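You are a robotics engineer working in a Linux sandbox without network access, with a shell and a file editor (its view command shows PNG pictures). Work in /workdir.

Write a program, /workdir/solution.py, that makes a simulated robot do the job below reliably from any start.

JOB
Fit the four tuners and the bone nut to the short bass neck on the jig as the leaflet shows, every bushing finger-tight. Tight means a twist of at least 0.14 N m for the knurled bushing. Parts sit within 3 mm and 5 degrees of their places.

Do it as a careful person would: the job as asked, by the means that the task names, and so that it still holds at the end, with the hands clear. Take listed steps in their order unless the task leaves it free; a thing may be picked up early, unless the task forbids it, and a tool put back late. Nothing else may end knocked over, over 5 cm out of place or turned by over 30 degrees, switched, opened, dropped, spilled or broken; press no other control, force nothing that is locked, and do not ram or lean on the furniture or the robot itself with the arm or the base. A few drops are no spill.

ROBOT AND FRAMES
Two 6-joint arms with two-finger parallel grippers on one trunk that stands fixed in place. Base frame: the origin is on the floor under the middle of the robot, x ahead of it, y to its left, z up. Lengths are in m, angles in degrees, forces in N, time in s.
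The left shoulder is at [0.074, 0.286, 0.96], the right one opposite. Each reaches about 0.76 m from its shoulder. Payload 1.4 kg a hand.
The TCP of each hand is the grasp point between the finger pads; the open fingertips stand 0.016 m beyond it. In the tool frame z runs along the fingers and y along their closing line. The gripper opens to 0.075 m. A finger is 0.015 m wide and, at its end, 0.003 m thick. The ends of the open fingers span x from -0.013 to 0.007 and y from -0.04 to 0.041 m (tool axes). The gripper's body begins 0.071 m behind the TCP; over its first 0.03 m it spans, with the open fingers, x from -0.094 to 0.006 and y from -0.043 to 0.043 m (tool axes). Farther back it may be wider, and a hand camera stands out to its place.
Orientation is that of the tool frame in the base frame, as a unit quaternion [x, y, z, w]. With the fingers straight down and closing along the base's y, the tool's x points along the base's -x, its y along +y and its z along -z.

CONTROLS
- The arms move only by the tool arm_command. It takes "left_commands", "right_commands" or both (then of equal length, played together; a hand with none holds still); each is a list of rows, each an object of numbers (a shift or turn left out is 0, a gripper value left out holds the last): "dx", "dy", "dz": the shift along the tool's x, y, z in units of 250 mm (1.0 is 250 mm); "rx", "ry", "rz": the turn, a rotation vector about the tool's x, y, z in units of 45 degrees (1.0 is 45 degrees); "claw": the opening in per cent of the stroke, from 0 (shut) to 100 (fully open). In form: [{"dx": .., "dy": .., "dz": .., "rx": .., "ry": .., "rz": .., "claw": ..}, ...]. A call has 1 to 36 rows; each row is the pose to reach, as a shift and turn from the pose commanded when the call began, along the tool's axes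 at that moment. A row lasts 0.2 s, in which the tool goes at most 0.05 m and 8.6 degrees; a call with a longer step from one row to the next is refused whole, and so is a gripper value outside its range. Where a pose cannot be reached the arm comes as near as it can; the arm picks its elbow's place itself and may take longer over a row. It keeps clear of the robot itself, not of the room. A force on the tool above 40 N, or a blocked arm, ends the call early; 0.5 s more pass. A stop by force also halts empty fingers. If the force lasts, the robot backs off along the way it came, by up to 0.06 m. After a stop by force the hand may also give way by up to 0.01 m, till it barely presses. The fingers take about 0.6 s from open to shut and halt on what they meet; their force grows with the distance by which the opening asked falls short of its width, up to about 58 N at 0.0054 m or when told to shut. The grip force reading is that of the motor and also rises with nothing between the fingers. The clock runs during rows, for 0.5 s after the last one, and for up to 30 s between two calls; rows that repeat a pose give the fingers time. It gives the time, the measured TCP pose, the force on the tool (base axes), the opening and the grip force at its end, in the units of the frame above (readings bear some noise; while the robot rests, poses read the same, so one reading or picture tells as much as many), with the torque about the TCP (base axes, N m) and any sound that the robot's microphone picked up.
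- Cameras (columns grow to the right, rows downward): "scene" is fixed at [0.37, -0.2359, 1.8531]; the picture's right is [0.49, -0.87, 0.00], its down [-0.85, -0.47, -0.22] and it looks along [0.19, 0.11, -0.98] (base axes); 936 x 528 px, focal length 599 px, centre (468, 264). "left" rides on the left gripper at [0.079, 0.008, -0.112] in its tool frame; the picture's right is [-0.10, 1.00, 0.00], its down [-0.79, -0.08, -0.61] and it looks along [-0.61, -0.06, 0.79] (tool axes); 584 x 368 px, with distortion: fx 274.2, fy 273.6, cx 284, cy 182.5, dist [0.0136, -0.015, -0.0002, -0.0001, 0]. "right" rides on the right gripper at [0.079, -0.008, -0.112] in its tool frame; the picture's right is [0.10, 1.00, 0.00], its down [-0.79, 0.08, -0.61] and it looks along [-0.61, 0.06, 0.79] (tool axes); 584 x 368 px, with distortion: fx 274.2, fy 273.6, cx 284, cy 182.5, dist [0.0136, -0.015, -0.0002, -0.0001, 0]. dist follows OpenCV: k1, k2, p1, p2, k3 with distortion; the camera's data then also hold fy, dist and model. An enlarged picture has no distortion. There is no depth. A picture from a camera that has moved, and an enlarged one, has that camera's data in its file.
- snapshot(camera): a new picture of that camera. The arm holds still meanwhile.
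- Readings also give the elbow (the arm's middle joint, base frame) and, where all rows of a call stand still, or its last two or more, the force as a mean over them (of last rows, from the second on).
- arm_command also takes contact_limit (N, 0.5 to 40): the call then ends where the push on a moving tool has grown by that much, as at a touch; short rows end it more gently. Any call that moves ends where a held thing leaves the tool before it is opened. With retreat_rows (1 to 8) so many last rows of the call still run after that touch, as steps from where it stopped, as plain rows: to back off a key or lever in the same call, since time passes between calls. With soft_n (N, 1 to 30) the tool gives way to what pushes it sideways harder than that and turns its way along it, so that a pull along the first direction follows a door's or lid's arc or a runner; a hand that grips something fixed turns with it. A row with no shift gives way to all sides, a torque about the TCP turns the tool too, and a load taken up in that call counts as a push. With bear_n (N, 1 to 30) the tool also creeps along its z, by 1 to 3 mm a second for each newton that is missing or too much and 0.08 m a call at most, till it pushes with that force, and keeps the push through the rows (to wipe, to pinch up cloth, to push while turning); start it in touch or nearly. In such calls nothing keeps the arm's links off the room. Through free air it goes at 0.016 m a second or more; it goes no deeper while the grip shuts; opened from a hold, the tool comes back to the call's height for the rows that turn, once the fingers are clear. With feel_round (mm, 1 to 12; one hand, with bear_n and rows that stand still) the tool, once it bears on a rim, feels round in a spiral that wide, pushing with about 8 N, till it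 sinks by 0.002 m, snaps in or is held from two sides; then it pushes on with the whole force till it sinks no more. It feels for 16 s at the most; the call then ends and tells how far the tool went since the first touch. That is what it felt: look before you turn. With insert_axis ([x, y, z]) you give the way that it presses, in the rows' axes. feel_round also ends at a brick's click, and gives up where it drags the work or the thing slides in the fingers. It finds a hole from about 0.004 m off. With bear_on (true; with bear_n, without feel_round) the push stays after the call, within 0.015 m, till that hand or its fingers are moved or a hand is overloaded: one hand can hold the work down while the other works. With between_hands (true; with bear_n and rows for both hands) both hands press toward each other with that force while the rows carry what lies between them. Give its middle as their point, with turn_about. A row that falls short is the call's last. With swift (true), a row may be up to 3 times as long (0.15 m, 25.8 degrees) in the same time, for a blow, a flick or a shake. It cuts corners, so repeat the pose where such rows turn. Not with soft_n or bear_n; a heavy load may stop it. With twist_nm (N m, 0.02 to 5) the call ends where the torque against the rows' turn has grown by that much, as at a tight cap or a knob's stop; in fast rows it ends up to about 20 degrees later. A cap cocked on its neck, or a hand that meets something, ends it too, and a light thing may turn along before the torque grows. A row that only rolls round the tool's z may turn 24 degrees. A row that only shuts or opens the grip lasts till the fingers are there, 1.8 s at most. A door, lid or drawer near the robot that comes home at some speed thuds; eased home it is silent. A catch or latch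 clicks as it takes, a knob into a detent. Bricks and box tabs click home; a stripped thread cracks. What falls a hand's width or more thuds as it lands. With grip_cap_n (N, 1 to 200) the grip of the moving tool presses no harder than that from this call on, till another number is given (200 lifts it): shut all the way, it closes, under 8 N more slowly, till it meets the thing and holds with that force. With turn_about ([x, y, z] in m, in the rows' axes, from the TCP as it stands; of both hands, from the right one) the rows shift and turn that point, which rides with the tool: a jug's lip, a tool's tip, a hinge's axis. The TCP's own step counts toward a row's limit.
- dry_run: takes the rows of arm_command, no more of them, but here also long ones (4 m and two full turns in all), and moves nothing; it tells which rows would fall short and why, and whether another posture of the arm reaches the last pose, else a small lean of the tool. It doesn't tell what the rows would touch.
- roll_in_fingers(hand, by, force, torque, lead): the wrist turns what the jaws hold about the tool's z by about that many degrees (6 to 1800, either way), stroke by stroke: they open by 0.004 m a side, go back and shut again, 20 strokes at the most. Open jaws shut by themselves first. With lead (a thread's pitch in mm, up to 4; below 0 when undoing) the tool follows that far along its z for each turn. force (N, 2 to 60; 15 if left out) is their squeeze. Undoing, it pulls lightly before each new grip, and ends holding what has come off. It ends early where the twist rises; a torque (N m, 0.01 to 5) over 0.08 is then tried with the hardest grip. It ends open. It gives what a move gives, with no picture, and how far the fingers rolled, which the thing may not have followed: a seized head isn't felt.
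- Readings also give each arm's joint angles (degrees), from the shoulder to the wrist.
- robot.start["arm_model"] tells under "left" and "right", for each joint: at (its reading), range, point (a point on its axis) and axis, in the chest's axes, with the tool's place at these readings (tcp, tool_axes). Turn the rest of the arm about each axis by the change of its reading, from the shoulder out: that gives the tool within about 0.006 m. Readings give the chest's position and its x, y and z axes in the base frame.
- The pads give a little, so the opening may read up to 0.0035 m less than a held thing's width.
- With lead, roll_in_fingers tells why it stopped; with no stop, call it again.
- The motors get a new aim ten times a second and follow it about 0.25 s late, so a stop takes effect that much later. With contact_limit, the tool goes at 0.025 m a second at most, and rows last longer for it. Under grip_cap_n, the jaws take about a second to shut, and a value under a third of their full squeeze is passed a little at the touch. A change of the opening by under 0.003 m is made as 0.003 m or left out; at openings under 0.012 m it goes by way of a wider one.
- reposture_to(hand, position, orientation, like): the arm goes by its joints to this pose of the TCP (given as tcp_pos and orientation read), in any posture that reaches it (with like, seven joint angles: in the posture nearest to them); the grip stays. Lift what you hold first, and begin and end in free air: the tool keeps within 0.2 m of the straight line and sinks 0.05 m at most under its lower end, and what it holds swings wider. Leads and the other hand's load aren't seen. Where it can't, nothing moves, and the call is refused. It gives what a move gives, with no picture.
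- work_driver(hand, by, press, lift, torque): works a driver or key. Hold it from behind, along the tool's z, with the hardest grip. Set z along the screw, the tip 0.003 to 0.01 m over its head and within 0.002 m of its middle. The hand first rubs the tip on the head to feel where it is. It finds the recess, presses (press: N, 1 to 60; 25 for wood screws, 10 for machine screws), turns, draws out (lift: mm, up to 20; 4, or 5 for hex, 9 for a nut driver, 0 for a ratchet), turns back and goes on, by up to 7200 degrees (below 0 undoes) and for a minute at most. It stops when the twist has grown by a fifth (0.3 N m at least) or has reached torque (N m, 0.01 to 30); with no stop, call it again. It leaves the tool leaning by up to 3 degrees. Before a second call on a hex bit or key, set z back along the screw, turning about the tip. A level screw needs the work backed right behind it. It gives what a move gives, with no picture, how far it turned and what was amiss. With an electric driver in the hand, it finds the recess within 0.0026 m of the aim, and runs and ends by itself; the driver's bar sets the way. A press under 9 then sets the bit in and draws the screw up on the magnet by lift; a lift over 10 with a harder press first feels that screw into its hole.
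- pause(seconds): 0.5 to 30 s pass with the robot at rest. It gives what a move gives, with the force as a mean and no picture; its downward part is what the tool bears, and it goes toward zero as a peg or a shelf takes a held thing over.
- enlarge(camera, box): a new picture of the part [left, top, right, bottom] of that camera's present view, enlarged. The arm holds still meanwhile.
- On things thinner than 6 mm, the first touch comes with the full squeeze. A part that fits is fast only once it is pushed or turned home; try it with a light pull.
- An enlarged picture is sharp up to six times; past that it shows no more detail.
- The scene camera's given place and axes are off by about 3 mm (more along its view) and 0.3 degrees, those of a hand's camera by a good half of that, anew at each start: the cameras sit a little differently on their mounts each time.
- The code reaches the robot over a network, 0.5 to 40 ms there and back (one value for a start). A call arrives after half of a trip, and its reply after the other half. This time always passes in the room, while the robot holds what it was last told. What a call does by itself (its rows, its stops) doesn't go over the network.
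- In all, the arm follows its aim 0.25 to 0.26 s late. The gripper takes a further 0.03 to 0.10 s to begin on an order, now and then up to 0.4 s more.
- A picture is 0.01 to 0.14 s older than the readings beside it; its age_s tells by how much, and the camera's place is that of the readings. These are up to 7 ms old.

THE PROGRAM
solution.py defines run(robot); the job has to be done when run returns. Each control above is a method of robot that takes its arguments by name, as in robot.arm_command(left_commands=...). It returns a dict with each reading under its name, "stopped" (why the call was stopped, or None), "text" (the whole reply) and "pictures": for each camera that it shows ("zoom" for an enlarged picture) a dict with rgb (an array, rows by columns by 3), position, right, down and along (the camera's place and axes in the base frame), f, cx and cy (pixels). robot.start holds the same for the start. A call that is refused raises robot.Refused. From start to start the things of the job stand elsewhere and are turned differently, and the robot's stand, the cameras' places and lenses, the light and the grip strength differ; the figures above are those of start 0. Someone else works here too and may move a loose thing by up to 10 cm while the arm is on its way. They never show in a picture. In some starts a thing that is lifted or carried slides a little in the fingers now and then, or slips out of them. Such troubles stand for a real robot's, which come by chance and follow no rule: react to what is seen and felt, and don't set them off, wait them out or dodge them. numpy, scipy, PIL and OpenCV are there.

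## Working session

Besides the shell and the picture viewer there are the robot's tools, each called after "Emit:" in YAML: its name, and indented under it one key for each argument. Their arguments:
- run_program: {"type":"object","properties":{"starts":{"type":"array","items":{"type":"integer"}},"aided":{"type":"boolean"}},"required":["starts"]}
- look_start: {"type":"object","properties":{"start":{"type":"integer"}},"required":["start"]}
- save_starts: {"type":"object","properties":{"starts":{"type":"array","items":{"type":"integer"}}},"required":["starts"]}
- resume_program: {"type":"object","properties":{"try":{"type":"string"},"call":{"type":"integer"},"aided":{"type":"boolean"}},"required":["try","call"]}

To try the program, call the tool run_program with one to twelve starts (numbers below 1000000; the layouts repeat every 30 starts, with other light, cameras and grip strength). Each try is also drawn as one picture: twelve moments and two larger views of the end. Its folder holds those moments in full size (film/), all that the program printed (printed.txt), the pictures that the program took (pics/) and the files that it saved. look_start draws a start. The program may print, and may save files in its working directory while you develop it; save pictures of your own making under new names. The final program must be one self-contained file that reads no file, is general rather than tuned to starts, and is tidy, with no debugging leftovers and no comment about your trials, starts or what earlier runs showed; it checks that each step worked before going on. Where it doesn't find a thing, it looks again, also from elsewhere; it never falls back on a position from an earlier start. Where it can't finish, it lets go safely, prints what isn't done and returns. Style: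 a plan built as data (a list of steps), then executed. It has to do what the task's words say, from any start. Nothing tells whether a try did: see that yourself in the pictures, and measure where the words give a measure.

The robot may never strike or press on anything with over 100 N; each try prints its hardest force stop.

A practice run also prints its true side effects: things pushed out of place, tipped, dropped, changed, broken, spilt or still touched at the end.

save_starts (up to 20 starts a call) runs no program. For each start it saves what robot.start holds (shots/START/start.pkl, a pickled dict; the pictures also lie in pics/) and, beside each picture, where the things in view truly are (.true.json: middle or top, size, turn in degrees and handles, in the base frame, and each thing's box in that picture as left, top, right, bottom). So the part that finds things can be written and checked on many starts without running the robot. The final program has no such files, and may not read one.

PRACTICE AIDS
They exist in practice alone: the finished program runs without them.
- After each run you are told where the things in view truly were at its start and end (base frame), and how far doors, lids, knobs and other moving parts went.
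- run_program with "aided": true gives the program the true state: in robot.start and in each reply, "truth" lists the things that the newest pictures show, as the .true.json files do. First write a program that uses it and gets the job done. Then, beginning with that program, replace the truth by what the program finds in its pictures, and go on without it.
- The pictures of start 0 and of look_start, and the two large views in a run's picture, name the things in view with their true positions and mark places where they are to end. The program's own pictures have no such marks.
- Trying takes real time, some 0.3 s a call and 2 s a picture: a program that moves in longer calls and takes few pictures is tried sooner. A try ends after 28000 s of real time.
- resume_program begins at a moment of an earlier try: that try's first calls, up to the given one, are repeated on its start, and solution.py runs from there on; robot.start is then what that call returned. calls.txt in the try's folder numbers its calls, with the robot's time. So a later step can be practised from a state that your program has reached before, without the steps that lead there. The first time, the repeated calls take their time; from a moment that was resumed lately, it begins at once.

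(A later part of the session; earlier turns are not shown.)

```bash
cd /workdir; wc -l src/*.py; cat src/00_head.py src/30_arm.py
```

```text
    89 src/00_head.py
   267 src/10_shapes.py
   259 src/20_vision.py
   369 src/30_arm.py
   288 src/40_cell.py
   180 src/50_grips.py
   258 src/60_moves.py
   173 src/65_neck.py
   159 src/70_rings.py
    61 src/90_plan.py
  2103 total
"""Fits four tuners, their washers and bushings, and the bone nut to a bass neck on its jig.

The parts are found by laying edge models over the pictures.  The same models tell where the
hands truly are, and a filter learns from this how the arms depart from their readings.
The jig stands too far off for an upright hand, so the hands work leaning forward.
"""
import collections
import contextlib
import dataclasses
import functools
import itertools

import cv2
import numpy as np
from scipy.spatial import ConvexHull
from scipy.spatial.transform import Rotation

MM = 0.001
DEG = np.pi / 180
BENCH = 0.74


class Setback(Exception):
    """A step did not do what it should."""


class Halt(Setback):
    """A move was ended early."""


# ---------------------------------------------------------------- poses (4 x 4 matrices)

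def shift(x=0.0, y=0.0, z=0.0):
    pose = np.eye(4)
    pose[:3, 3] = x, y, z
    return pose


def turn(axis, degrees):
    i, j = {"x": (1, 2), "y": (2, 0), "z": (0, 1)}[axis]
    pose = np.eye(4)
    pose[i, i] = pose[j, j] = np.cos(degrees * DEG)
    pose[j, i] = np.sin(degrees * DEG)
    pose[i, j] = -pose[j, i]
    return pose


def inverse(pose):
    out = np.eye(4)
    out[:3, :3] = pose[:3, :3].T
    out[:3, 3] = -pose[:3, :3].T @ pose[:3, 3]
    return out


def apply(pose, points):
    return np.asarray(points, float) @ pose[:3, :3].T + pose[:3, 3]


def motion(twist, pivot):
    """The move that turns by twist[3:] about the pivot and shifts by twist[:3]; one for each twist."""
    pose = np.tile(np.eye(4), twist.shape[:-1] + (1, 1))
    pose[..., :3, :3] = Rotation.from_rotvec(twist[..., 3:]).as_matrix()
    pose[..., :3, 3] = twist[..., :3] + pivot - pose[..., :3, :3] @ pivot
    return pose


def gap(pose, other):
    """The shift and the rotation vector, in base axes, that lead from other to pose."""
    spin = Rotation.from_matrix(pose[:3, :3] @ other[:3, :3].T).as_rotvec()
    return np.r_[pose[:3, 3] - other[:3, 3], spin]


def heading(pose):
    return np.arctan2(pose[1, 0], pose[0, 0]) / DEG


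def slant(pose):
    return np.arccos(np.clip(pose[2, 2], -1, 1)) / DEG


def standing(x, y, yaw=0.0, height=0.0):
    return shift(x, y, BENCH + height) @ turn("z", yaw)


def spread(xy, z, tilt, yaw):
    """Standard deviations of a pose, from millimetres and degrees."""
    return np.array([xy * MM, xy * MM, z * MM, tilt * DEG, tilt * DEG, yaw * DEG]) + 1e-7


# ---------------------------------------------------------------- the arms (joints in degrees)

UPPER_ARM, FOREARM, CRANK, WRIST, HAND, TCP_OFFSET = 0.264, 0.2522, 13.76, 0.0739, 0.1664, 0.044
LEAST_BEND, BEND = 10, np.array([0, -0.49, 1, -0.51, 0, 0])
LIMITS = np.array([[-148, -88, CRANK + LEAST_BEND, -88, 2, -118], [173, 118, 175, 88, 178, 118]])
FOLDED = np.array([-120.0, 8, 96, 61, 90, 0])
STIFFNESS = np.array([80.0, 80, 80, 10, 10, 10]) * DEG
BACKLASH = np.array([0.11, 0.06, 0.01, 0.02, 0.09, 0.05])
SCATTER = np.array([0.12, 0.22, 0.4, 0.25, 0.15, 0.14])
MOST_BIAS = np.array([0.15, 0.25, 0, 0.3, 0.15, 0.15])
LEAST_STEP = np.array([0.15, 0.45, 0.5, 0.2, 0.15, 0.15])
JOINT_SETS = [np.flatnonzero(chosen) for chosen in itertools.product((0, 1), repeat=6)][1:]
TRIMS = 14
STROKE = 0.075
PAD = np.array([2.0, 0.0, 10.3]) * MM
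NO_LOAD = (0.0, (0, 0, 0))
DOWN, SIDEWAYS = np.eye(6)[[1, 4]]

# An arm that rests further than this behind its aim counts as blocked.  Under a heavy load, the
# joints that are to stay are therefore left to their friction.
MOST_LEAD, EASED = np.array([0.06, 9 * DEG]), np.array([0, 0.7, 0.7, 0.7, 0, 0])

# What the filter learns: joint offsets, the shoulder's pose, two link lengths, the give of three
# joints under gravity, a rest that holds only near the present posture, and a shift of the tool.
ERROR_START = np.r_[np.zeros(6), 2 * MM, 0, -3 * MM, 0, -0.7 * DEG, 0, 0, 0, 0.06, 0, 0.24, np.zeros(9)]
ERROR_SPREAD = np.r_[0.6, 0.8, 0.6, 3.2, 1.6, 2.2, spread(6, 2, 0.35, 0.15), MM, MM,
                     0.04, 0.1, 0.2, spread(0.8, 0.8, 0.17, 0.17), 3.5 * MM, 1.5 * MM, 2 * MM]
LOCAL, TOOL_SHIFT = slice(17, 23), slice(23, 26)
UPRIGHT = np.array([0.0, 30, 90, 60, 90, 0])


def shoulder(side):
    return np.array([0.06, -0.3 * side, 0.96])


def chain(side, q, longer=(0.0, 0.0)):
    """The tool's pose, and each joint's axis with a point on it; side is 1 for the right arm."""
    swing = shift(*shoulder(side)) @ turn("z", side * q[0])
    pitches = np.array([q[1], q[1] + q[2] - CRANK, q[1] + q[2] + q[3]]) * DEG
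    lengths = np.array([UPPER_ARM + longer[0], FOREARM + longer[1], WRIST])
    local = np.zeros((6, 3))
    local[2:5, 0], local[2:5, 2] = (lengths * np.sin(pitches)).cumsum(), (lengths * np.cos(pitches)).cumsum()
    local[1:, 0] += 0.02
    local[5] = local[4]
    wrist = swing @ shift(*local[4]) @ turn("y", pitches[2] / DEG) @ turn("x", side * (q[4] - 90))
    axes = np.array([(0, 0, side), *[swing[:3, 1]] * 3, side * wrist[:3, 0], side * wrist[:3, 2]])
    return wrist @ turn("z", side * q[5]) @ shift(TCP_OFFSET, 0, HAND), axes, apply(swing, local)


def joints_for(side, pose):
    """The joint angles for a pose of the tool; the elbow comes out straight where it is too far."""
    wrist = apply(pose, (-TCP_OFFSET, 0, -HAND)) - shoulder(side)
    swing = np.arctan2(wrist[1], wrist[0]) / DEG
    local = turn("z", -swing) @ pose
    across, pitch = np.arcsin(np.clip(-local[1, 2], -1, 1)), np.arctan2(local[0, 2], local[2, 2]) % (2 * np.pi)
    roll = heading(turn("x", -across / DEG) @ turn("y", -pitch / DEG) @ local)
    out, up = np.hypot(*wrist[:2]) - 0.02 - WRIST * np.sin(pitch), wrist[2] - WRIST * np.cos(pitch)
    bend = np.arccos(np.clip((out ** 2 + up ** 2 - UPPER_ARM ** 2 - FOREARM ** 2)
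                             / (2 * UPPER_ARM * FOREARM), -1, 1))
    lift = np.arctan2(out, up) - np.arctan2(FOREARM * np.sin(bend), UPPER_ARM + FOREARM * np.cos(bend))
    return np.array([side * swing, lift / DEG, bend / DEG + CRANK, (pitch - lift - bend) / DEG - CRANK,
                     side * across / DEG + 90, side * roll])


def jacobian(side, q, point=(0, 0, 0)):
    """The shift of a point that rides with the tool, and the tool's turn, for one degree of each joint."""
    tool, axes, points = chain(side, q)
    return np.vstack([np.cross(axes, apply(tool, point) - points).T, axes.T]) * DEG


def damped(slope, miss, damping):
    """The damped least-squares step that makes up for a miss."""
    return slope.T @ np.linalg.solve(slope @ slope.T + damping ** 2 * np.eye(len(miss)), miss)


def gravity(side, q, load=NO_LOAD):
    """The torques on the joints from the arm's own weight, and from a load (kg, place in tool axes)."""
    tool, axes, points = chain(side, q)
    places = np.vstack([points[2:5], apply(tool, [(-0.041, 0, -0.11), load[1]])])
    lever = places[:, None] - points
    torques = 9.81 * (axes[:, 1] * lever[..., 0] - axes[:, 0] * lever[..., 1])
    carried = np.arange(6) <= np.array([[1], [2], [3], [5]])
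    return np.array([1.1, 0.68, 0.22, 1.0]) @ (torques[:4] * carried), load[0] * torques[4]


def room(q):
    """How many degrees the joints keep from their limits."""
    return min((q - LIMITS[0]).min(), (LIMITS[1] - q).min())


class Arm:
    """One arm: where it truly is, and moves that allow for its friction.

    aim holds what the joints were last told; after a halt that is known only roughly, and the arm
    is adrift.  q holds their readings plus the nudge, and is what postures are planned in.
    pose() gives the hand's place among the things, as learned from pictures.
    """

    def __init__(self, robot, name):
        self.robot, self.name, self.side = robot, name, 1 if name == "right" else -1
        self.errors, self.doubt = ERROR_START.copy(), np.diag(ERROR_SPREAD ** 2)
        self.q = self.reading = self.aim = self.mount = self.held = self.grip = self.taken_from = self.held_width = None
        self.play, self.bias, self.bias_doubt = np.zeros(6), np.zeros(6), np.full(6, 0.01)
        self.load, self.adrift, self.offset_slope = NO_LOAD, True, jacobian(self.side, UPRIGHT)[:3]
        self.read(robot.start)
        self.last_seen_at = self.q

    def read(self, reply):
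        rounded = np.delete(reply[self.name + "_joint angles"], 2)
        miss = reply[self.name + "_tcp_pos"] - chain(self.side, rounded)[0][:3, 3]
        self.reading = rounded + damped(jacobian(self.side, rounded)[:3], miss, 0.0035)
        q = self.reading + self.nudge(self.reading)
        if self.q is not None:
            step = q - self.q
            self.play = np.clip(self.play - step * (np.abs(step) > 0.07), -BACKLASH, BACKLASH)
        self.q, self.width = q, reply[self.name + "_grip_width"]
        self.force, self.moment = (np.array(reply[self.name + key]) for key in ("_ft_force", "_moment"))
        if self.held:
            self.held.pose = self.pose() @ self.grip

    # ---- where the hand is

    def nudge(self, reading, errors=None):
        """How far the joints stand from a reading, so that their offsets hardly shift an upright tool.

        It grows as the elbow straightens, and follows the reading by about a degree a row.
        """
        errors = self.errors if errors is None else errors
        twist = np.r_[errors[TOOL_SHIFT] - self.offset_slope @ errors[:6], 0, 0, 0]
        return damped(jacobian(self.side, reading), twist, 0.01 * DEG)

    def lost_bend(self, q):
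        """The square of the least bend that the nudge leaves the elbow; below zero where it straightens it."""
        return 4 * self.nudge(q)[2] * (q[2] - CRANK)

    def reachable(self, q):
        """The posture within the joints' limits; where the elbow would be too straight, the hand falls short."""
        for _ in range(3):
            q = q + max(CRANK + np.sqrt(LEAST_BEND ** 2 + max(self.lost_bend(q), 0)) - q[2], 0) * BEND
        return np.clip(q, *LIMITS)

    def reading_for(self, q):
        reading = q = self.reachable(q)
        for _ in range(3):
            elbow = (q[2] + CRANK + np.sqrt(max((q[2] - CRANK) ** 2 - self.lost_bend(reading), 0))) / 2
            reading = q - self.nudge(reading + (elbow - reading[2]) * BEND)
        return reading

    def pose(self, q=None, errors=None):
        if q is None:
            q = self.q if errors is None else self.reading + self.nudge(self.reading, errors)
        errors = self.errors if errors is None else errors
        bent = q + errors[:6] + self.play
        bent[1:4] += errors[14:17] * sum(gravity(self.side, q, self.load))[1:4]
        tool = motion(errors[6:12], shoulder(self.side)) @ chain(self.side, bent, errors[12:14])[0]
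        return motion(errors[LOCAL], tool[:3, 3]) @ tool

    def solve(self, pose, rounds=3):
        """The posture in which the hand is at that pose."""
        q = joints_for(self.side, pose)
        for _ in range(rounds):
            q = joints_for(self.side, chain(self.side, q)[0] @ inverse(self.pose(q)) @ pose)
        return q

    def eye(self):
        """The camera's pose, how it depends on the errors, and its covariance."""
        fade = np.ones(len(self.errors))
        fade[LOCAL] = np.exp(-np.sqrt(np.sum((self.q - self.last_seen_at) ** 2) + 9) / 50)
        self.last_seen_at = self.q
        self.errors = ERROR_START + fade * (self.errors - ERROR_START)
        self.doubt = self.doubt * np.outer(fade, fade) + np.diag((1 - fade ** 2) * ERROR_SPREAD ** 2)
        eye = self.pose() @ self.mount
        slope = np.stack([gap(self.pose(errors=self.errors + 0.01 * step) @ self.mount, eye) / (0.01 * step.sum())
                          for step in np.diag(ERROR_SPREAD)], 1)
        return eye, slope, slope @ self.doubt @ slope.T

    def learn(self, slope, miss, information):
        """Takes in how far the camera was found from where it was thought to be."""
        noise = slope @ self.doubt @ slope.T + np.diag(spread(0.25, 0.25, 0.05, 0.05) ** 2)
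        gain = self.doubt @ slope.T @ information @ np.linalg.inv(noise @ information + np.eye(6))
        self.errors = self.errors + gain @ miss
        self.doubt = self.doubt - gain @ slope @ self.doubt
        self.q = self.reading + self.nudge(self.reading)
        if self.held:
            self.held.pose = self.pose() @ self.grip

    def hold(self, part, mass, middle=(0, 0, 0)):
        """Notes that the fingers have shut on a part, which has brought it to their middle."""
        self.held, self.grip = part, inverse(self.pose()) @ part.pose
        self.taken_from, self.held_width = part.pose, self.width
        self.grip[1, 3] -= apply(self.grip, middle)[1]
        self.load = (mass, apply(self.grip, middle))
        part.pose = self.pose() @ self.grip

    def holding(self):
        return self.held is not None and abs(self.width - self.held_width) < min(0.5 * self.held_width, 0.005)

    @property
    def laden(self):
        return self.load[0] > 0.2

    # ---- moves

    def lead(self, q, way):
        """How far the joints' aim has to lead so that they come to rest at q, each going that way or not at all."""
        own, load = gravity(self.side, q, self.load)
        torque, way = np.abs(own + load), np.where(way == 0, EASED * self.laden, way)
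        ahead = np.array([0.22, 0.25, 0.6, 0.42, 0.6, 0.5]) + np.array([0, 0.085, 0, 0.42, 0.4, 0]) * torque
        behind = np.array([0.22, 0.0, 0.82, 0.35, 0.6, 0.5]) + np.array([0, 0.148, 0, 0.62, 0.4, 0]) * torque
        return self.bias - load / STIFFNESS + (ahead - behind) / 2 + way * (ahead + behind) / 2

    def aim_for(self, q, way):
        return self.reading_for(q) + self.lead(q, way)

    def rows_between(self, start, end, pace):
        """The tool's poses from one aim to another, close enough for a row each and for the nudge to keep up."""
        count = 1
        while True:
            aims = np.linspace(start, end, count + 1)
            poses = [chain(self.side, aim)[0] for aim in aims]
            gaps = np.array([gap(b, a) for a, b in zip(poses, poses[1:])]).reshape(-1, 2, 3)
            nudges = np.abs(np.diff([[*self.nudge(aim), 100 / (aim[2] - CRANK)] for aim in aims], axis=0))
            excess = max((np.linalg.norm(gaps, axis=2) / (0.049, 8.4 * DEG)).max() / pace,
                         (nudges[:, :6].max(1) + nudges[:, 6]).max() / 1.1)
            if excess < 1:
                return poses[1:]
            count = int(count * excess) + 1

    def send(self, aims, width=None, hold=2, pace=1.0, wait=0, **options):
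        """Goes through the aims, in as many rows as the limits of a row ask for."""
        poses, last = [chain(self.side, self.aim)[0]] * (1 + wait), self.aim
        for aim in aims:
            aim = np.clip(aim, *LIMITS)
            poses, last = poses + self.rows_between(last, aim, pace), aim
        poses += poses[-1:] * hold
        self.aim = last
        for first in range(0, len(poses) - 1, 36):
            rows = []
            for pose in poses[first + 1:first + 37]:
                twist = gap(inverse(poses[first]) @ pose, np.eye(4)) / np.repeat([0.25, 45 * DEG], 3)
                rows.append(dict(zip(("dx", "dy", "dz", "rx", "ry", "rz"), twist.tolist())))
                if width is not None:
                    rows[-1]["claw"] = float(np.clip(100 * width / STROKE, 0, 100))
            reply = self.robot.arm_command(**{self.name + "_commands": rows}, **options)
            self.read(reply)
            if reply["stopped"]:
                self.aim, self.adrift = self.reading, True
                raise Halt(f"the {self.name} arm was stopped: {reply['stopped']}")

    def reposture(self, q):
        """Goes to a posture by the robot's own means, after which its aim is known again."""
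        tool = chain(self.side, q)[0]
        self.read(self.robot.reposture_to(
            hand=self.name, position=tool[:3, 3].tolist(), like=np.insert(q, 2, 0).tolist(),
            orientation=Rotation.from_matrix(tool[:3, :3]).as_quat().tolist()))
        self.aim, self.adrift = np.array(q, float), False

    def find_aim(self):
        """Ends being adrift; the hand has to be in free air."""
        if self.adrift:
            self.reposture(np.clip(self.aim_for(self.q, 0), LIMITS[0] + 1, LIMITS[1] - 1))

    def aims_along(self, path):
        aims = []
        for start, end in zip([self.q] + list(path), path):
            way = np.sign(end - start) * (np.abs(end - start) > 0.12)
            if np.abs(end - start).max() > 12:
                aims.append(self.aim_for(start + (end - start) * 3 / np.abs(end - start).max(), way))
            if way.any():
                pieces = int(abs(end[2] - start[2]) / 25) + 1
                aims += [self.aim_for(q, way) for q in np.linspace(start, end, pieces + 1)[1:]]
        return aims

    def follow(self, path, **options):
        """Goes through the postures of a path."""
        aims = self.aims_along(path)
        self.send(aims + (aims[-1:] + [self.aim_for(path[-1], 0)]) * self.laden, **options)

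    def line(self, target, pace=0.4, **options):
        """Goes straight to a pose."""
        start = self.pose()
        way = gap(target, start)
        count = int(max(np.linalg.norm(way[:3]) / 0.015, np.linalg.norm(way[3:]) / (6 * DEG))) + 1
        self.follow([self.solve(motion(way * share, start[:3, 3]) @ start)
                     for share in np.arange(1, count + 1) / count], pace=pace, **options)

    def lifted(self, q, height, joints=(1, 3)):
        """The posture with the pads that much higher, by the shoulder and the wrist alone."""
        q, goal = np.array(q, float), apply(chain(self.side, q)[0], PAD) + (0, 0, height)
        rows = slice(2 if len(joints) == 1 else 0, 3)
        for _ in range(3):
            miss = goal - apply(chain(self.side, q)[0], PAD)
            q[list(joints)] += np.linalg.lstsq(jacobian(self.side, q, PAD)[rows, joints], miss[rows], rcond=None)[0]
        return q

    def rise(self, height, **options):
        """Goes straight up or down, while the joints that land least exactly stay stuck."""
        count = int(abs(height) / 0.012) + 1
        self.follow([self.lifted(self.q, height * (i + 1) / count) for i in range(count)], **options)

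    def press(self, depth, push=0.0):
        """Lowers the hand by the shoulder alone, which then pushes as if to go further by push."""
        self.send([self.aim_for(self.q, 0)] + [self.aim_for(self.lifted(self.q, -share * (depth + push), (1,)), DOWN)
                                               for share in np.linspace(0, 1, 5)])

    def bear(self, push):
        """After a move down, has the shoulder push as if to go further by that much."""
        self.send([self.aim + self.lifted(self.q, -push, (1,)) - self.q])

    def sway(self, angle):
        """While the shoulder pushes, has the wrist draw the hand slowly to either side."""
        self.send([self.aim + side * angle * SIDEWAYS for side in (1, -1, 0)], pace=0.05)

    def step(self, change):
        """Turns some joints a little and leaves the others stuck."""
        way, start = np.sign(change), self.q
        goal = start + (self.play + change + way * BACKLASH) * np.abs(way)
        lead = self.lead(goal, way)
        further = way * (way * (self.aim - self.reading - (goal - start + lead)) + 0.18).clip(0)
        expected = self.reading_for(goal) + further
        self.send([expected + lead])
        moved = way * (self.q - start) > 0.1
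        gain = moved * self.bias_doubt / (self.bias_doubt + SCATTER ** 2)
        self.bias = (self.bias + gain * (expected - self.reading).clip(-1, 1)).clip(-MOST_BIAS, MOST_BIAS)
        self.bias_doubt = (1 - gain) * self.bias_doubt + 0.02 * SCATTER ** 2

    def miss(self, target, point, hover=None):
        """How far a point of the hand is from its target, and how the joints change that.

        With hover, the hand should stand that much higher, on the arc along which press() goes.
        """
        miss, slope = gap(target @ shift(*point), self.pose() @ shift(*point)), jacobian(self.side, self.q, point)
        if hover is None:
            return miss, slope
        shear = np.eye(6)
        shear[:, 2] = -slope[:, 1] / slope[2, 1]
        shear[2, 2] = 1
        return shear @ miss + hover * np.eye(6)[2], shear @ slope

    def overreach(self, change):
        """How much a step would leave the laden arm too far behind its aim."""
        if not self.laden:
            return 0.0
        lag = jacobian(self.side, self.q) @ self.lead(self.q, np.sign(change))
        return max((np.linalg.norm(lag.reshape(2, 3), axis=1) / MOST_LEAD).max() - 1, 0) ** 2

    def settle(self, target, tolerance, point=PAD, hover=None, tries=TRIMS):
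        """Trims the hand's pose, by the joints that land most exactly and ever less strictly.

        It tells how many steps that took.
        """
        for steps in range(tries):
            miss, slope = self.miss(target, point, hover)
            miss, slope = miss / tolerance, slope / tolerance[:, None]
            if np.abs(miss).max() < max(1, 0.7 + 0.1 * steps):
                return steps
            options = []
            for joints in JOINT_SETS:
                some, change = slope[:, joints], np.zeros(6)
                change[joints] = damped(some, miss, 0.14)
                change[joints] = np.copysign(np.abs(change).clip(LEAST_STEP, 6), change)[joints]
                rest = np.abs(miss - slope @ change)
                cost = 4 * np.sum((rest - 0.5).clip(0) ** 2) + 0.3 * rest @ rest + 2000 * self.overreach(change)
                options.append((cost + 0.15 * np.sum((some * SCATTER[joints]) ** 2), change))
            self.step(min(options, key=lambda option: option[0])[1])
        return tries

    def fingers(self, width, hold=3, **options):
        self.send([self.aim], width, hold, **options)
```

```bash
cd /workdir; cat src/40_cell.py src/60_moves.py
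```

```text
# ---------------------------------------------------------------- the bench and what is on it

WORK_AREA = np.array([(0.28, -0.74), (0.80, 0.66)])
BENCH_EDGE = -0.3

# For each kind: how many there are, the height of its top, the hues in which it stands out,
# the headings to try, and how well the picture has to match at the least.
SEARCH = {
    "jig": (1, 22, [(-1, 0, 0)], range(-12, 13, 3), 0.25),
    "neck": (1, 24, [(0.8, 0.55, -0.3)], range(-42, 43, 3), 0.3),
    "rest": (1, 6, [(-0.6, -0.6, -0.4)], range(-45, 46, 3), 0.4),
    "tuner": (4, 12, [(-0.55, 0, 1)], range(0, 360, 10), 0.15),
    "nut": (1, NUT_HIGH, [(0, 0.4, 0.9)], range(0, 180, 10), 0.42),
    "bushing": (4, BUSHING_HIGH, [(0.6, 0.3, -0.75), (0.35, 0, -1), (0.7, 0.7, 0)], [0], 0.3),
    "washer": (4, WASHER_THICK, [(-0.6, -0.4, -0.1)], [0], 0.2),
    "tuner on its left": (0, 26, [(-0.55, 0, 1)], range(0, 360, 10), 0.4),
    "tuner on its right": (0, 26, [(-0.55, 0, 1)], range(0, 360, 10), 0.4),
    "tuner on its back": (0, 30, [(-0.55, 0, 1)], range(0, 360, 10), 0.4),
    "nut on its side": (0, 4.8, [(0, 0.4, 0.9)], range(0, 180, 10), 0.5),
}


def hand_pose(place, yaw, lean):
    """A hand with a level closing line whose fingers lean from straight down toward a heading."""
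    return shift(*place) @ turn("z", yaw) @ turn("y", 180 - lean)


class Cell:
    """The robot with its arms, the loose things, and those that have been fitted."""

    def __init__(self, robot):
        self.robot, self.arms = robot, [Arm(robot, "left"), Arm(robot, "right")]
        self.loose, self.fitted, self.missed = [], {}, []
        self.scene, self.scene_error = None, np.eye(4)

    @property
    def things(self):
        return self.loose + list(self.fitted.values())

    @property
    def jig(self):
        return self.fitted["jig", 0]

    def loose_parts(self, kind, goal):
        """The loose parts of a kind, the nearest to the goal first."""
        parts = [part for part in self.loose if part.kind == kind]
        if not parts:
            raise Setback(f"no loose {kind} is to be seen")
        return sorted(parts, key=lambda part: np.linalg.norm(part.place - goal[:3, 3]))

    def relief(self, margin, without=None):
        surroundings = [Thing("surroundings", self.jig.pose)] if self.fitted else []
        return Relief([thing for thing in self.things if thing is not without] + surroundings, margin)

    def on_bench(self, place):
        return not self.fitted or apply(inverse(self.jig.pose), place)[0] > BENCH_EDGE

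    def misgiving(self, hand):
        """The cost of a pose of the hand that is like one in which it has missed a part."""
        return sum(3 * np.exp(-np.sum((gap(hand, pose) / spread(25, 4, 20, 20)) ** 2)) for pose in self.missed)

    # ---- from above

    def enlarged(self, left, top, width, height):
        reply = self.robot.enlarge(camera="scene", box=[left, top, left + width, top + height])
        view = View(reply["pictures"]["zoom"])
        view.pose = self.scene_error @ view.pose
        return view

    def panorama(self):
        """The whole view of the scene camera, three times as sharp."""
        self.scene = self.scene or View(self.robot.snapshot(camera="scene")["pictures"]["scene"])
        width, height = (self.scene.size // 3).tolist()
        tiles = [[self.enlarged(j * width, i * height, width, height) for j in range(3)] for i in range(3)]
        view = tiles[0][0]
        view.rgb, view.size = np.vstack([np.hstack([tile.rgb for tile in row]) for row in tiles]), 3 * view.size
        return view

    def close_up(self, place):
        size = self.scene.size // 6
        corner = np.clip(self.scene.project(place) - size / 2, 0, self.scene.size - size).astype(int)
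        return self.enlarged(*corner.tolist(), *size.tolist())

    def clear_view(self, place, anchor, others):
        """A close-up with the arms out of the way, brought into line with the anchor that it shows."""
        for arm in self.arms:
            self.park(arm)
        view = self.close_up(place)
        fit = Fit([view], [anchor], others, place, spread(2, 0, 0, 0.5), (10, 6, 3, 2))
        view.pose = inverse(fit.move) @ view.pose
        return view

    def sightings(self, view, kind, shape, raised):
        """For each ground, the poses in which a picture may show a thing: on the bench, or on other things."""
        _, top, hues, yaws, _ = SEARCH[kind]
        relief = self.relief(0 if raised else 0.005)
        grounds = [(BENCH, WORK_AREA, WOOD, hue) for hue in hues if not raised]
        for thing in self.things * raised:
            for solid in thing.solids:
                if np.ptp(solid.corners[:, :2], axis=0).min() > 0.04 and len(solid.ends):
                    corners = apply(thing.pose, solid.corners)
                    region = corners[:, :2].min(0) - 0.006, corners[:, :2].max(0) + 0.006
                    grounds.append((corners[:, 2].max(), region, solid.colour))
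        for level, *ground in grounds:
            model = Thing(shape, shift(z=level))
            model.solids = model.solids[-1:] if kind in TIPPED else model.solids
            poses = likely_poses(view, model, top, yaws, *ground)
            poses = [(relief.lay(Thing(shape, pose)) if raised else pose, score) for pose, score in poses[:60]
                     if relief.headroom(pose[None, :3, 3]) > -MM and self.on_bench(pose[:3, 3])]
            yield [(pose, score) for pose, score in poses if slant(pose) < 50]

    def examine(self, view, kind, thing):
        """The best fit near a sighting, with its pose; seen at a slant, that may be off by the side that shows."""
        _, top, _, yaws, _ = SEARCH[kind]
        ray, swing = thing.place - view.pose[:3, 3], 0.6 * DEG * (yaws[-1] - yaws[0]) / len(yaws)
        spans = (0.003 + top * MM * min(np.hypot(*ray[:2]) / -ray[2], 2), 0.003, 0, 0, 0, swing)
        moves = grid(thing.place, turn("z", np.arctan2(ray[1], ray[0]) / DEG)[:3, :3], spans, (MM,) * 5 + (swing / 3,))
        fit = best_fit([view], [thing], self.things + [GROUND], thing.place, spread(5, 0, 0, 5 * bool(swing)),
                       moves, 1.5, 2)
        return fit, fit.move @ thing.pose

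    def matches(self, view, kind, count, raised):
        """The things of a kind that a picture may show, apart from those that are known, each with its merit.

        A tuner's case looks alike from four sides, so each of them is tried for its key.
        """
        shape, turns = ("tuner from above", (0, 90, 180, 270)) if kind == "tuner" else (kind, (0,))
        for poses in self.sightings(view, kind, shape, raised):
            for pose, score in poses[:2 * count + 2]:
                fit, pose = max((self.examine(view, kind, Thing(shape, pose @ turn("z", yaw))) for yaw in turns),
                                key=lambda entry: (entry[0].quality - 0.45) * entry[0].count)
                if fit.count > 15 and fit.quality > 0.5 + 0.12 * raised and score * fit.quality > SEARCH[kind][-1]:
                    yield score * fit.quality, Thing(kind, pose)

    def find(self, view, kinds, count, grounds=(False,)):
        """So many of the best matches for those kinds, on the bench (False) or on other things (True)."""
        chosen = []
        found = [match for kind in kinds for raised in grounds for match in self.matches(view, kind, count, raised)]
        for _, thing in sorted(found, key=lambda match: -match[0]):
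            if len(chosen) < count and all(np.linalg.norm(thing.place - t.place) > 0.018 for t in chosen):
                chosen.append(thing)
        return chosen

    def seated_washers(self, view):
        """The washers that lie in their seats on the rest's ridge, apart from those that are known."""
        for rest, i in itertools.product([thing for thing in self.loose if thing.kind == "rest"], range(4)):
            seat = Thing("washer", rest.pose @ shift(0, -SEAT_PITCH * MM * i, RIDGE * MM))
            if all(np.linalg.norm(seat.place - thing.place) > 0.01 for thing in self.loose if thing is not rest):
                fit = Fit([view], [seat], self.things + [GROUND], seat.place, spread(1.5, 0, 0, 0), (2, 1.5))
                if fit.quality > 0.3 and fit.count > 15 and self.lacking("washer"):
                    yield seat.moved(fit.move)

    def lacking(self, kind):
        return max(SEARCH[kind][0] - sum(thing.kind.split()[0] == kind for thing in self.things), 0)

    def find_jig(self, view):
        """Finds the jig; how large and how tilted it appears tells where the scene camera truly is."""
        for jig in self.find(view, ["jig"], 1):
            seen = Fit([view], [jig], [GROUND], jig.place, spread(10, 10, 0.3, 1), (3, 2, 1.5, 1.5)).move @ jig.pose
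            place = seen[:3, 3] + view.pose[:3, 2] * (BENCH - seen[2, 3]) / view.pose[2, 2]
            self.fitted["jig", 0] = Thing("jig", standing(*place[:2], heading(seen)))
            self.scene_error = self.jig.pose @ inverse(seen)
            view.pose = self.scene_error @ view.pose
            return
        raise Setback("the jig is not to be seen")

    def take_note(self, view, handled=None):
        """Adds the things that a picture shows and that are not yet known; a part that was handled may have fallen."""
        if not self.fitted:
            self.find_jig(view)
        for kind in SEARCH:
            if kind == "washer":
                self.loose.extend(self.seated_washers(view))
            if kind == handled and self.lacking(kind):
                self.loose += self.find(view, [name for name in TIPPED if name.startswith(kind)], 1, (False, True))
            for raised in (False, True)[:SEARCH[kind][0]]:
                self.loose += self.find(view, [kind], self.lacking(kind), [raised]) if self.lacking(kind) else []

    def survey(self, handled=None):
        """Finds the things that are not yet known: from above with the arms out of the way, then by the hands."""
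        for arm in self.arms:
            self.park(arm)
            arm.doubt = arm.doubt + np.diag(0.2 * ERROR_SPREAD) ** 2
        self.take_note(self.panorama(), handled)
        for side, y in ((0, -0.2), (0, 0.0), (0, 0.17), (1, -0.4), (1, -0.6), (1, -0.78)):
            if any(map(self.lacking, SEARCH)):
                with contextlib.suppress(Setback):
                    self.take_turn(self.arms[side])
                    for view in self.look_round(self.arms[side], y, ((0.3, 0.16, 0, 0), (0.45, 0.15, 0, 10))):
                        self.take_note(view)

    # ---- from the hands

    def hand_view(self, arm):
        view = View(self.robot.snapshot(camera=arm.name)["pictures"][arm.name])
        if arm.mount is None:
            tool = chain(arm.side, arm.reading)[0]
            fingers = hand_parts(tool, arm.width)
            moves = grid(tool[:3, 3], view.pose[:3, :3], (0.004, 0.004, 0, 0, 0, 0), (MM,) * 6)
            fit = best_fit([view], fingers, [], view.pose[:3, 3], spread(1.2, 1.2, 0.15, 0.15), moves)
            arm.mount = inverse(tool) @ inverse(fit.move) @ view.pose
        return view

    def look(self, arm, anchors=None):
        """Learns where a hand is from what its camera shows of the anchors (of all things, if none are named)."""
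        view = self.hand_view(arm)
        view.pose, slope, doubt = arm.eye()
        eye, axes = view.pose[:3, 3], view.pose[:3, :3]
        hand = hand_parts(arm.pose(), arm.width) + [arm.held] * bool(arm.held) + [GROUND]
        sight = np.sqrt(np.trace(doubt[3:, 3:]) / 3 + np.trace(doubt[:3, :3]) / 3 / 0.15 ** 2)
        doubt = doubt + np.diag(spread(2, 2, 0.5, 0.5) ** 2)
        for span in (min(4 * sight, 7.2 * DEG), 9.6 * DEG):
            moves = grid(eye, axes, (0, 0, 0, span, span, 0.6 * span), np.array([0, 0, 0, 0.6, 0.6, 1.5]) * DEG)
            fit = best_fit([view], self.things, hand, eye, doubt, moves, 2.5)
            miss = gap(fit.move @ shift(*eye), shift(*eye))
            if fit.quality > 0.38 and miss @ np.linalg.solve(doubt, miss) < 45:
                break
            if fit.count < 150:
                return view
        else:
            raise Setback(f"the {arm.name} camera does not show what it should")
        anchors = anchors or self.things
        others = [thing.moved(fit.move) for thing in self.things if thing not in anchors]
        fit = Fit([view], anchors, others + hand, eye, spread(10, 10, 3, 3), (3, 1.5), fit.move)
        arm.learn(slope, gap(inverse(fit.move) @ view.pose, view.pose), fit.information)
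        view.pose = arm.pose() @ arm.mount
        return view

    def refit(self, arm, views, things, sigma, least=0.3):
        """Corrects the pose of some things that move as one, and tells what share of their edges is seen."""
        others = [t for t in self.things if t not in things] + hand_parts(arm.pose(), arm.width) + [GROUND]
        pivot = apply(arm.pose(), PAD) if arm.held in things else things[0].skin().mean(0)
        fit = best_fit(views, things, others, pivot, sigma, scatter(pivot, sigma))
        if fit.quality > least:
            for thing in things:
                thing.pose = fit.move @ thing.pose
            if arm.held in things:
                arm.grip = inverse(arm.pose()) @ arm.held.pose
        return fit.quality

    # ---- getting about

    @staticmethod
    def waypoints(arm, start, end):
        """Postures that keep a wide swing from bulging out: folded up, or on the straight line."""
        if min(start[0], end[0]) < FOLDED[0] + 10 < max(start[0], end[0]):
            return [np.r_[max(start[0], end[0]), FOLDED[1:]]]
        if abs(start[0] - end[0]) < 20:
            return []
        middle = arm.pose((start + end) / 2)
        middle[:3, 3] = (arm.pose(start) + arm.pose(end))[:3, 3] / 2
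        return [arm.reachable(arm.solve(middle))]

    def travel(self, arm, goal, **options):
        """Takes an arm to a posture, no higher over the things than it must go."""
        relief, points = self.relief(0.012), hand_skin(STROKE)
        if arm.held:
            points = np.vstack([points, apply(inverse(arm.pose()), arm.held.skin())])
        heights = [arm.pose(q)[2, 3] for q in (arm.q, goal)]
        for level in min(heights) + np.arange(0, 0.2, 0.015):
            ends = [arm.reachable(arm.lifted(q, max(level - z, 0))) for q, z in zip((arm.q, goal), heights)]
            path = [ends[0], *self.waypoints(arm, *ends), ends[1]]
            postures = np.concatenate([np.linspace(a, b, 20) for a, b in zip(path, path[1:])])
            if all(relief.headroom(apply(arm.pose(q), points)) > 0.012 for q in postures):
                return arm.follow(path + [goal], **options)
        raise Setback(f"the {arm.name} arm has no clear way")

    def park(self, arm):
        """Swings an arm back, where it hides nothing from the scene camera."""
        if arm.aim is None:
            arm.reposture(np.r_[-45, FOLDED[1:]])
        if np.abs(arm.q - FOLDED).max() > 5:
            self.travel(arm, FOLDED)

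    def look_round(self, arm, y, stops):
        """Yields the hand's views toward y on the jig; a stop tells how far out, how high, how turned and leaning."""
        toward = apply(self.jig.pose, (-0.1, y, 0)) - shoulder(arm.side)
        bearing = np.arctan2(toward[1], toward[0]) / DEG
        for radius, height, yaw, lean in stops:
            place = apply(standing(*shoulder(arm.side)[:2], bearing), (radius, 0, height))
            self.travel(arm, arm.reachable(arm.solve(hand_pose(place, bearing + yaw, lean))), width=STROKE, hold=4)
            yield self.look(arm)

    def take_turn(self, arm):
        """Parks the other arm; an arm that has not worked yet first looks round to learn its errors."""
        self.park(self.arms[arm is self.arms[0]])
        stops = ((0.38, 0.15, 0, 5), (0.46, 0.14, 30, 30), (0.5, 0.13, -25, 40)) * (arm.mount is None)
        return not list(self.look_round(arm, -0.25 - 0.15 * arm.side, stops))
# ---------------------------------------------------------------- taking and placing

HOVER = 0.006
FACE, TIPS, THREADS = CORK_TOP + HEAD_FACE, BOARD + POST_TOP, BOARD + THREAD_TOP

# For each kind: where the first one goes on the jig, and how far off it may be seen there (mm).
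SEATS = {
    "tuner": ((0, 0, BOARD), (3, 3, 3)),
    "neck": ((0, 0, CORK_TOP), (3, 3, 3)),
    "washer": ((0, 0, FACE), (3, 3, 6)),
    "bushing": ((0, 0, THREADS - 2.5), (3, 3, 6)),
    "nut": ((NECK_AXIS, SLOT, CORK_TOP + SLOT_FLOOR), (2.1, 1.3, 3)),
}

# Where a part is tried, one after the other (mm ahead and aside); the camera tells distance least well.
GROPING = ((-0.2, 0), (-2.2, 0), (1.8, 0), (-4.2, 0), (-1, 0.9), (-1, -0.9), (-6, 0), (3.5, 0))
NUT_GROPING = ((0.4, 0), (0.4, 0.4), (0.4, -0.4), (-0.4, 0), (1.2, 0), (0.4, 1), (0.4, -1), (-1, 0), (1.8, 0))


def seat(cell, kind, index):
    return cell.jig.pose @ shift(*np.multiply(SEATS[kind][0], MM)) @ shift(y=-PITCH * MM * index)


def locate(cell, arm, part):
    """Corrects a loose part's pose from the hand's camera; a washer on the rest's ridge goes with the rest."""
    ridge = BENCH + RIDGE * MM
    rest = [t for t in cell.loose if t.kind == "rest" or (t.kind == "washer" and abs(t.place[2] - ridge) < 0.3 * MM)]
    sigma = spread(3, 0, 0, 1 if part in rest else 4 * (part.kind in PERIOD))
    return cell.refit(arm, [cell.look(arm)], rest if part in rest else [part], sigma) > 0.3


def shut(arm, hold):
    """Closes the fingers and tells whether they are as far apart as the part is wide."""
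    arm.fingers(max(hold.width - 7, 0) * MM, 6, grip_cap_n=hold.force)
    return -3.5 < arm.width / MM - hold.width < 1.5


def reach(cell, arm, part, grip):
    """Brings the open fingers round a part; where trims do not get there, they come down on it from above."""
    def height():
        return -arm.miss(part.pose @ grip, PAD)[0][2]

    arm.rise(0.004 - height())
    locate(cell, arm, part)
    if arm.settle(part.pose @ grip, spread(1.2, 0.9, 1.5, 1.5), tries=8) < 8:
        return True
    for _ in range(3):
        arm.rise(0.01)
        locate(cell, arm, part)
        arm.settle(part.pose @ grip, spread(1.2, 3, 1.5, 1.5), hover=0.009)
        arm.press(height())
        if height() > 0.0015:
            arm.bear(height() + 0.001)
        if (np.abs(arm.miss(part.pose @ grip, PAD)[0]) < spread(3, 2.5, 3, 3)).all():
            return True
    return False


def take(cell, part, leg):
    """Closes the fingers on a loose part and lifts it."""
    arm, grip = leg.arm, leg.grip
    cell.missed.append(part.pose @ grip)
    cell.travel(arm, arm.lifted(arm.solve(part.pose @ grip), 0.045), width=leg.hold.opening * MM)
    if not locate(cell, arm, part):
        raise Setback(f"the {part.kind} is not where it was")
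    arm.settle(arm.pose(arm.lifted(arm.solve(part.pose @ grip), 0.045)), spread(2.5, 10, 2, 2))
    if not reach(cell, arm, part, grip):
        raise Setback(f"the hand does not get to the {part.kind}")
    if leg.hold.flush:
        arm.press(0.002 - arm.miss(part.pose @ grip, PAD)[0][2])
    if not shut(arm, leg.hold):
        raise Setback(f"the fingers missed the {part.kind}")
    if leg.hold.squares:
        squaring = np.r_[0, 0, 0, np.cross((part.pose @ grip)[:3, 1], arm.pose()[:3, 1])]
        part.pose = motion(squaring, part.place) @ part.pose
    cell.missed.pop()
    cell.loose.remove(part)
    arm.hold(part, MASS.get(part.kind.split()[0], 0.0))
    arm.rise(0.02)


def inspect(cell, arm, anchors=None):
    """Looks where the hand is, and how the part sits in it."""
    part = arm.held
    if not arm.holding():
        raise Setback(f"the {part.kind} has slipped out of the fingers")
    views, sigma = [cell.look(arm, anchors)], spread(1, 2, 2, 3 * (part.kind == "tuner"))
    if cell.refit(arm, views, [part], sigma) < 0.3:
        cell.refit(arm, views, [part], 3 * sigma, 0.45)


def hand_for(arm, leg, height, ahead=0.0, aside=0.0):
    """The hand's pose that has the held part that high over its goal, and off it ahead of the hand and aside."""
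    across = (leg.goal @ leg.grip)[:3, 1]
    move = np.r_[ahead * np.cross(across, (0, 0, 1)) + aside * across + (0, 0, height), -leg.tilt * DEG * across]
    return motion(move, leg.goal[:3, 3]) @ leg.goal @ inverse(arm.grip)


def over_goal(arm, leg):
    return arm.held.place[2] - leg.goal[2, 3]


def line_up(cell, arm, leg, entry, tolerance, offset):
    """Looks and trims till a press will take the held part through its place's entry, that high over the goal."""
    steps = []
    for wider in (1, 1.2, 1.4, 1.6):
        inspect(cell, arm, list(cell.fitted.values()))
        steps.append(arm.settle(hand_for(arm, leg, entry, *offset), wider * tolerance, arm.grip[:3, 3], HOVER))
        if steps.count(TRIMS) > 1:
            raise Setback(f"something keeps the {arm.held.kind} from its place")
        if not steps[-1]:
            return


def has_sunk(cell, arm, leg, height):
    """Whether the held part is less than that high over its goal, at once or after some coaxing.

    The nut is swayed into its slot, along which nothing centres it; the other parts are pushed harder.
    """
    nut = arm.held.kind == "nut"
    for coaxed in (False, True):
        if coaxed and nut:
            arm.sway(3)
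        elif coaxed:
            arm.bear(0.008)
        inspect(cell, arm, list(cell.fitted.values()))
        if over_goal(arm, leg) < height:
            off = apply(inverse(leg.goal), arm.held.place)
            return abs(off[0]) < 0.0013 if nut else np.hypot(*off[:2]) < 0.009
    return False


def insert(cell, arm, leg, entry, depth, tolerance, offsets=GROPING):
    """Carries the held part over its place and presses it in through the entry, by that depth."""
    cell.travel(arm, arm.lifted(arm.solve(hand_for(arm, leg, entry)), 0.024))
    for offset in np.multiply(offsets, MM):
        line_up(cell, arm, leg, entry, tolerance, offset)
        arm.press(over_goal(arm, leg) - entry + depth, 0.004)
        if has_sunk(cell, arm, leg, entry - 0.55 * depth):
            return
        arm.rise(0.008 + max(entry - over_goal(arm, leg), 0))
    raise Setback(f"the {arm.held.kind} does not go into its place")


def let_go(arm, width):
    """Stops pushing, and bearing a load, and opens the fingers."""
    way, arm.load = DOWN * (not arm.laden), NO_LOAD
    arm.send([arm.aim_for(arm.q, way)], hold=1)
    part, arm.held = arm.held, None
    arm.fingers(width * MM)
    return part


def accept(cell, part, index):
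    """Counts a part as fitted if it is in its seat."""
    place = seat(cell, part.kind, index)
    off = gap(part.pose, place)
    if (np.abs(off[:3]) < np.multiply(SEATS[part.kind][1], MM)).all() and np.linalg.norm(off[3:]) < 4 * DEG:
        cell.loose.remove(part)
        part.pose, cell.fitted[part.kind, index] = place, part
    return part not in cell.loose


def is_bone(view, nut, neck):
    """Whether a nut is paler than the head; the floor of the empty slot has much the same outline."""
    spots = [apply(nut.pose, (0, 0, NUT_HIGH * MM)), apply(neck.pose, (-0.03, -0.15, HEAD_FACE * MM))]
    nut_blue, head_blue = view.colours(view.project(spots)[None], 2.0)[0, :, 2]
    return nut_blue > 1.35 * head_blue


def check_seat(cell, kind, index):
    """Looks from above whether a part sits in its seat; one that is only close to it stays loose."""
    part, anchor = Thing(kind, seat(cell, kind, index)), cell.fitted.get(("neck", 0), cell.jig)
    others = [t for t in cell.fitted.values() if t is not anchor] + [GROUND]
    view = cell.clear_view(part.place, anchor, others + [part])
    moves = grid(part.place, part.pose[:3, :3], (0.012, 0.004, 0, 0, 0, 0), (0.5 * MM,) * 6)
    fit = best_fit([view], [part], others + [anchor], part.place, spread(6, 0, 0, 2), moves, 2.5)
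    cell.loose = [t for t in cell.loose if t.kind != kind or np.linalg.norm(t.place - part.place) > 0.02]
    if fit.quality < 0.47 or (kind == "nut" and not is_bone(view, part.moved(fit.move), anchor)):
        return False
    cell.loose.append(part.moved(fit.move))
    return accept(cell, cell.loose[-1], index)


def leave_fitted(cell, leg, index, height):
    """Lets go of the held part and lifts the hand; its camera, or else the scene's, has to show the part seated."""
    part = let_go(leg.arm, leg.hold.release)
    part.pose = seat(cell, part.kind, index)
    cell.loose.append(part)
    leg.arm.rise(height)
    if part.kind != "nut":
        with contextlib.suppress(Setback):
            views = [cell.look(leg.arm, list(cell.fitted.values()))]
            sigma = spread(1, SEATS[part.kind][1][2] / 3, 1, 2 * (part.kind in PERIOD))
            if cell.refit(leg.arm, views, [part], sigma) > 0.35 and accept(cell, part, index):
                return
    if not check_seat(cell, part.kind, index):
        raise Setback(f"the {part.kind} does not sit in its place")


def withdraw(arm):
    """Draws the open fingers back along themselves, and lifts the hand."""
    arm.line(arm.pose() @ shift(z=-0.02))
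    arm.rise(0.03)


def set_down(cell, arm, goal):
    """Puts the held part down, upright, at a free place."""
    cell.travel(arm, arm.lifted(arm.solve(goal @ inverse(arm.grip)), 0.02))
    with contextlib.suppress(Setback):
        inspect(cell, arm)
    arm.settle(goal @ inverse(arm.grip), spread(1.5, 15, 2, 4), arm.grip[:3, 3], 0.015, 5)
    arm.press(arm.held.place[2] - goal[2, 3], 0.002)
    part = let_go(arm, arm.width / MM + 16)
    part.pose = standing(*part.place[:2], heading(part.pose), goal[2, 3] - BENCH)
    cell.loose.append(part)
    withdraw(arm)


def choose(cell, parts, goal):
    """The first of the parts that can be brought toward the goal, and its next carry."""
    for part in parts:
        leg = Planner(cell, part).leg(goal)
        if leg.cost < np.inf:
            return part, leg
    raise Setback(f"no arm can take the {parts[0].kind} where it has to go")


def fetch(cell, kind, goal):
    """Has an arm take a loose part of that kind, in a grip with which it can be fitted at the goal."""
    parts = cell.loose_parts(kind, goal)
    for _ in range(4):
        part, leg = choose(cell, parts, goal)
        if not cell.take_turn(leg.arm):
            part, leg = choose(cell, parts, goal)
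            cell.take_turn(leg.arm)
        take(cell, part, leg)
        if leg.last:
            return leg.arm, leg
        set_down(cell, leg.arm, leg.goal)
        parts = [part]
    raise Setback(f"no grip was found for the {kind}")


def stand_up(cell, part):
    """Takes a part that has fallen over and sets it down upright."""
    arm, leg = fetch(cell, part.kind, Planner(cell, part).upright_goal())
    upright = TIPPED[part.kind]
    arm.held, arm.grip = Thing(part.kind.split()[0], part.pose @ upright), arm.grip @ upright
    leg.goal, leg.grip = leg.goal @ upright, inverse(upright) @ leg.grip
    arm.taken_from = hand_for(arm, leg, 0) @ arm.grip
    set_down(cell, arm, arm.taken_from)


def fit_tuner(cell, index):
    arm, leg = fetch(cell, "tuner", seat(cell, "tuner", index))
    insert(cell, arm, leg, (RIM - BOARD) * MM, (RIM - BOARD) * MM, spread(0.75, 3.5, 1.5, 1.2))
    leave_fitted(cell, leg, index, 0.04)
```

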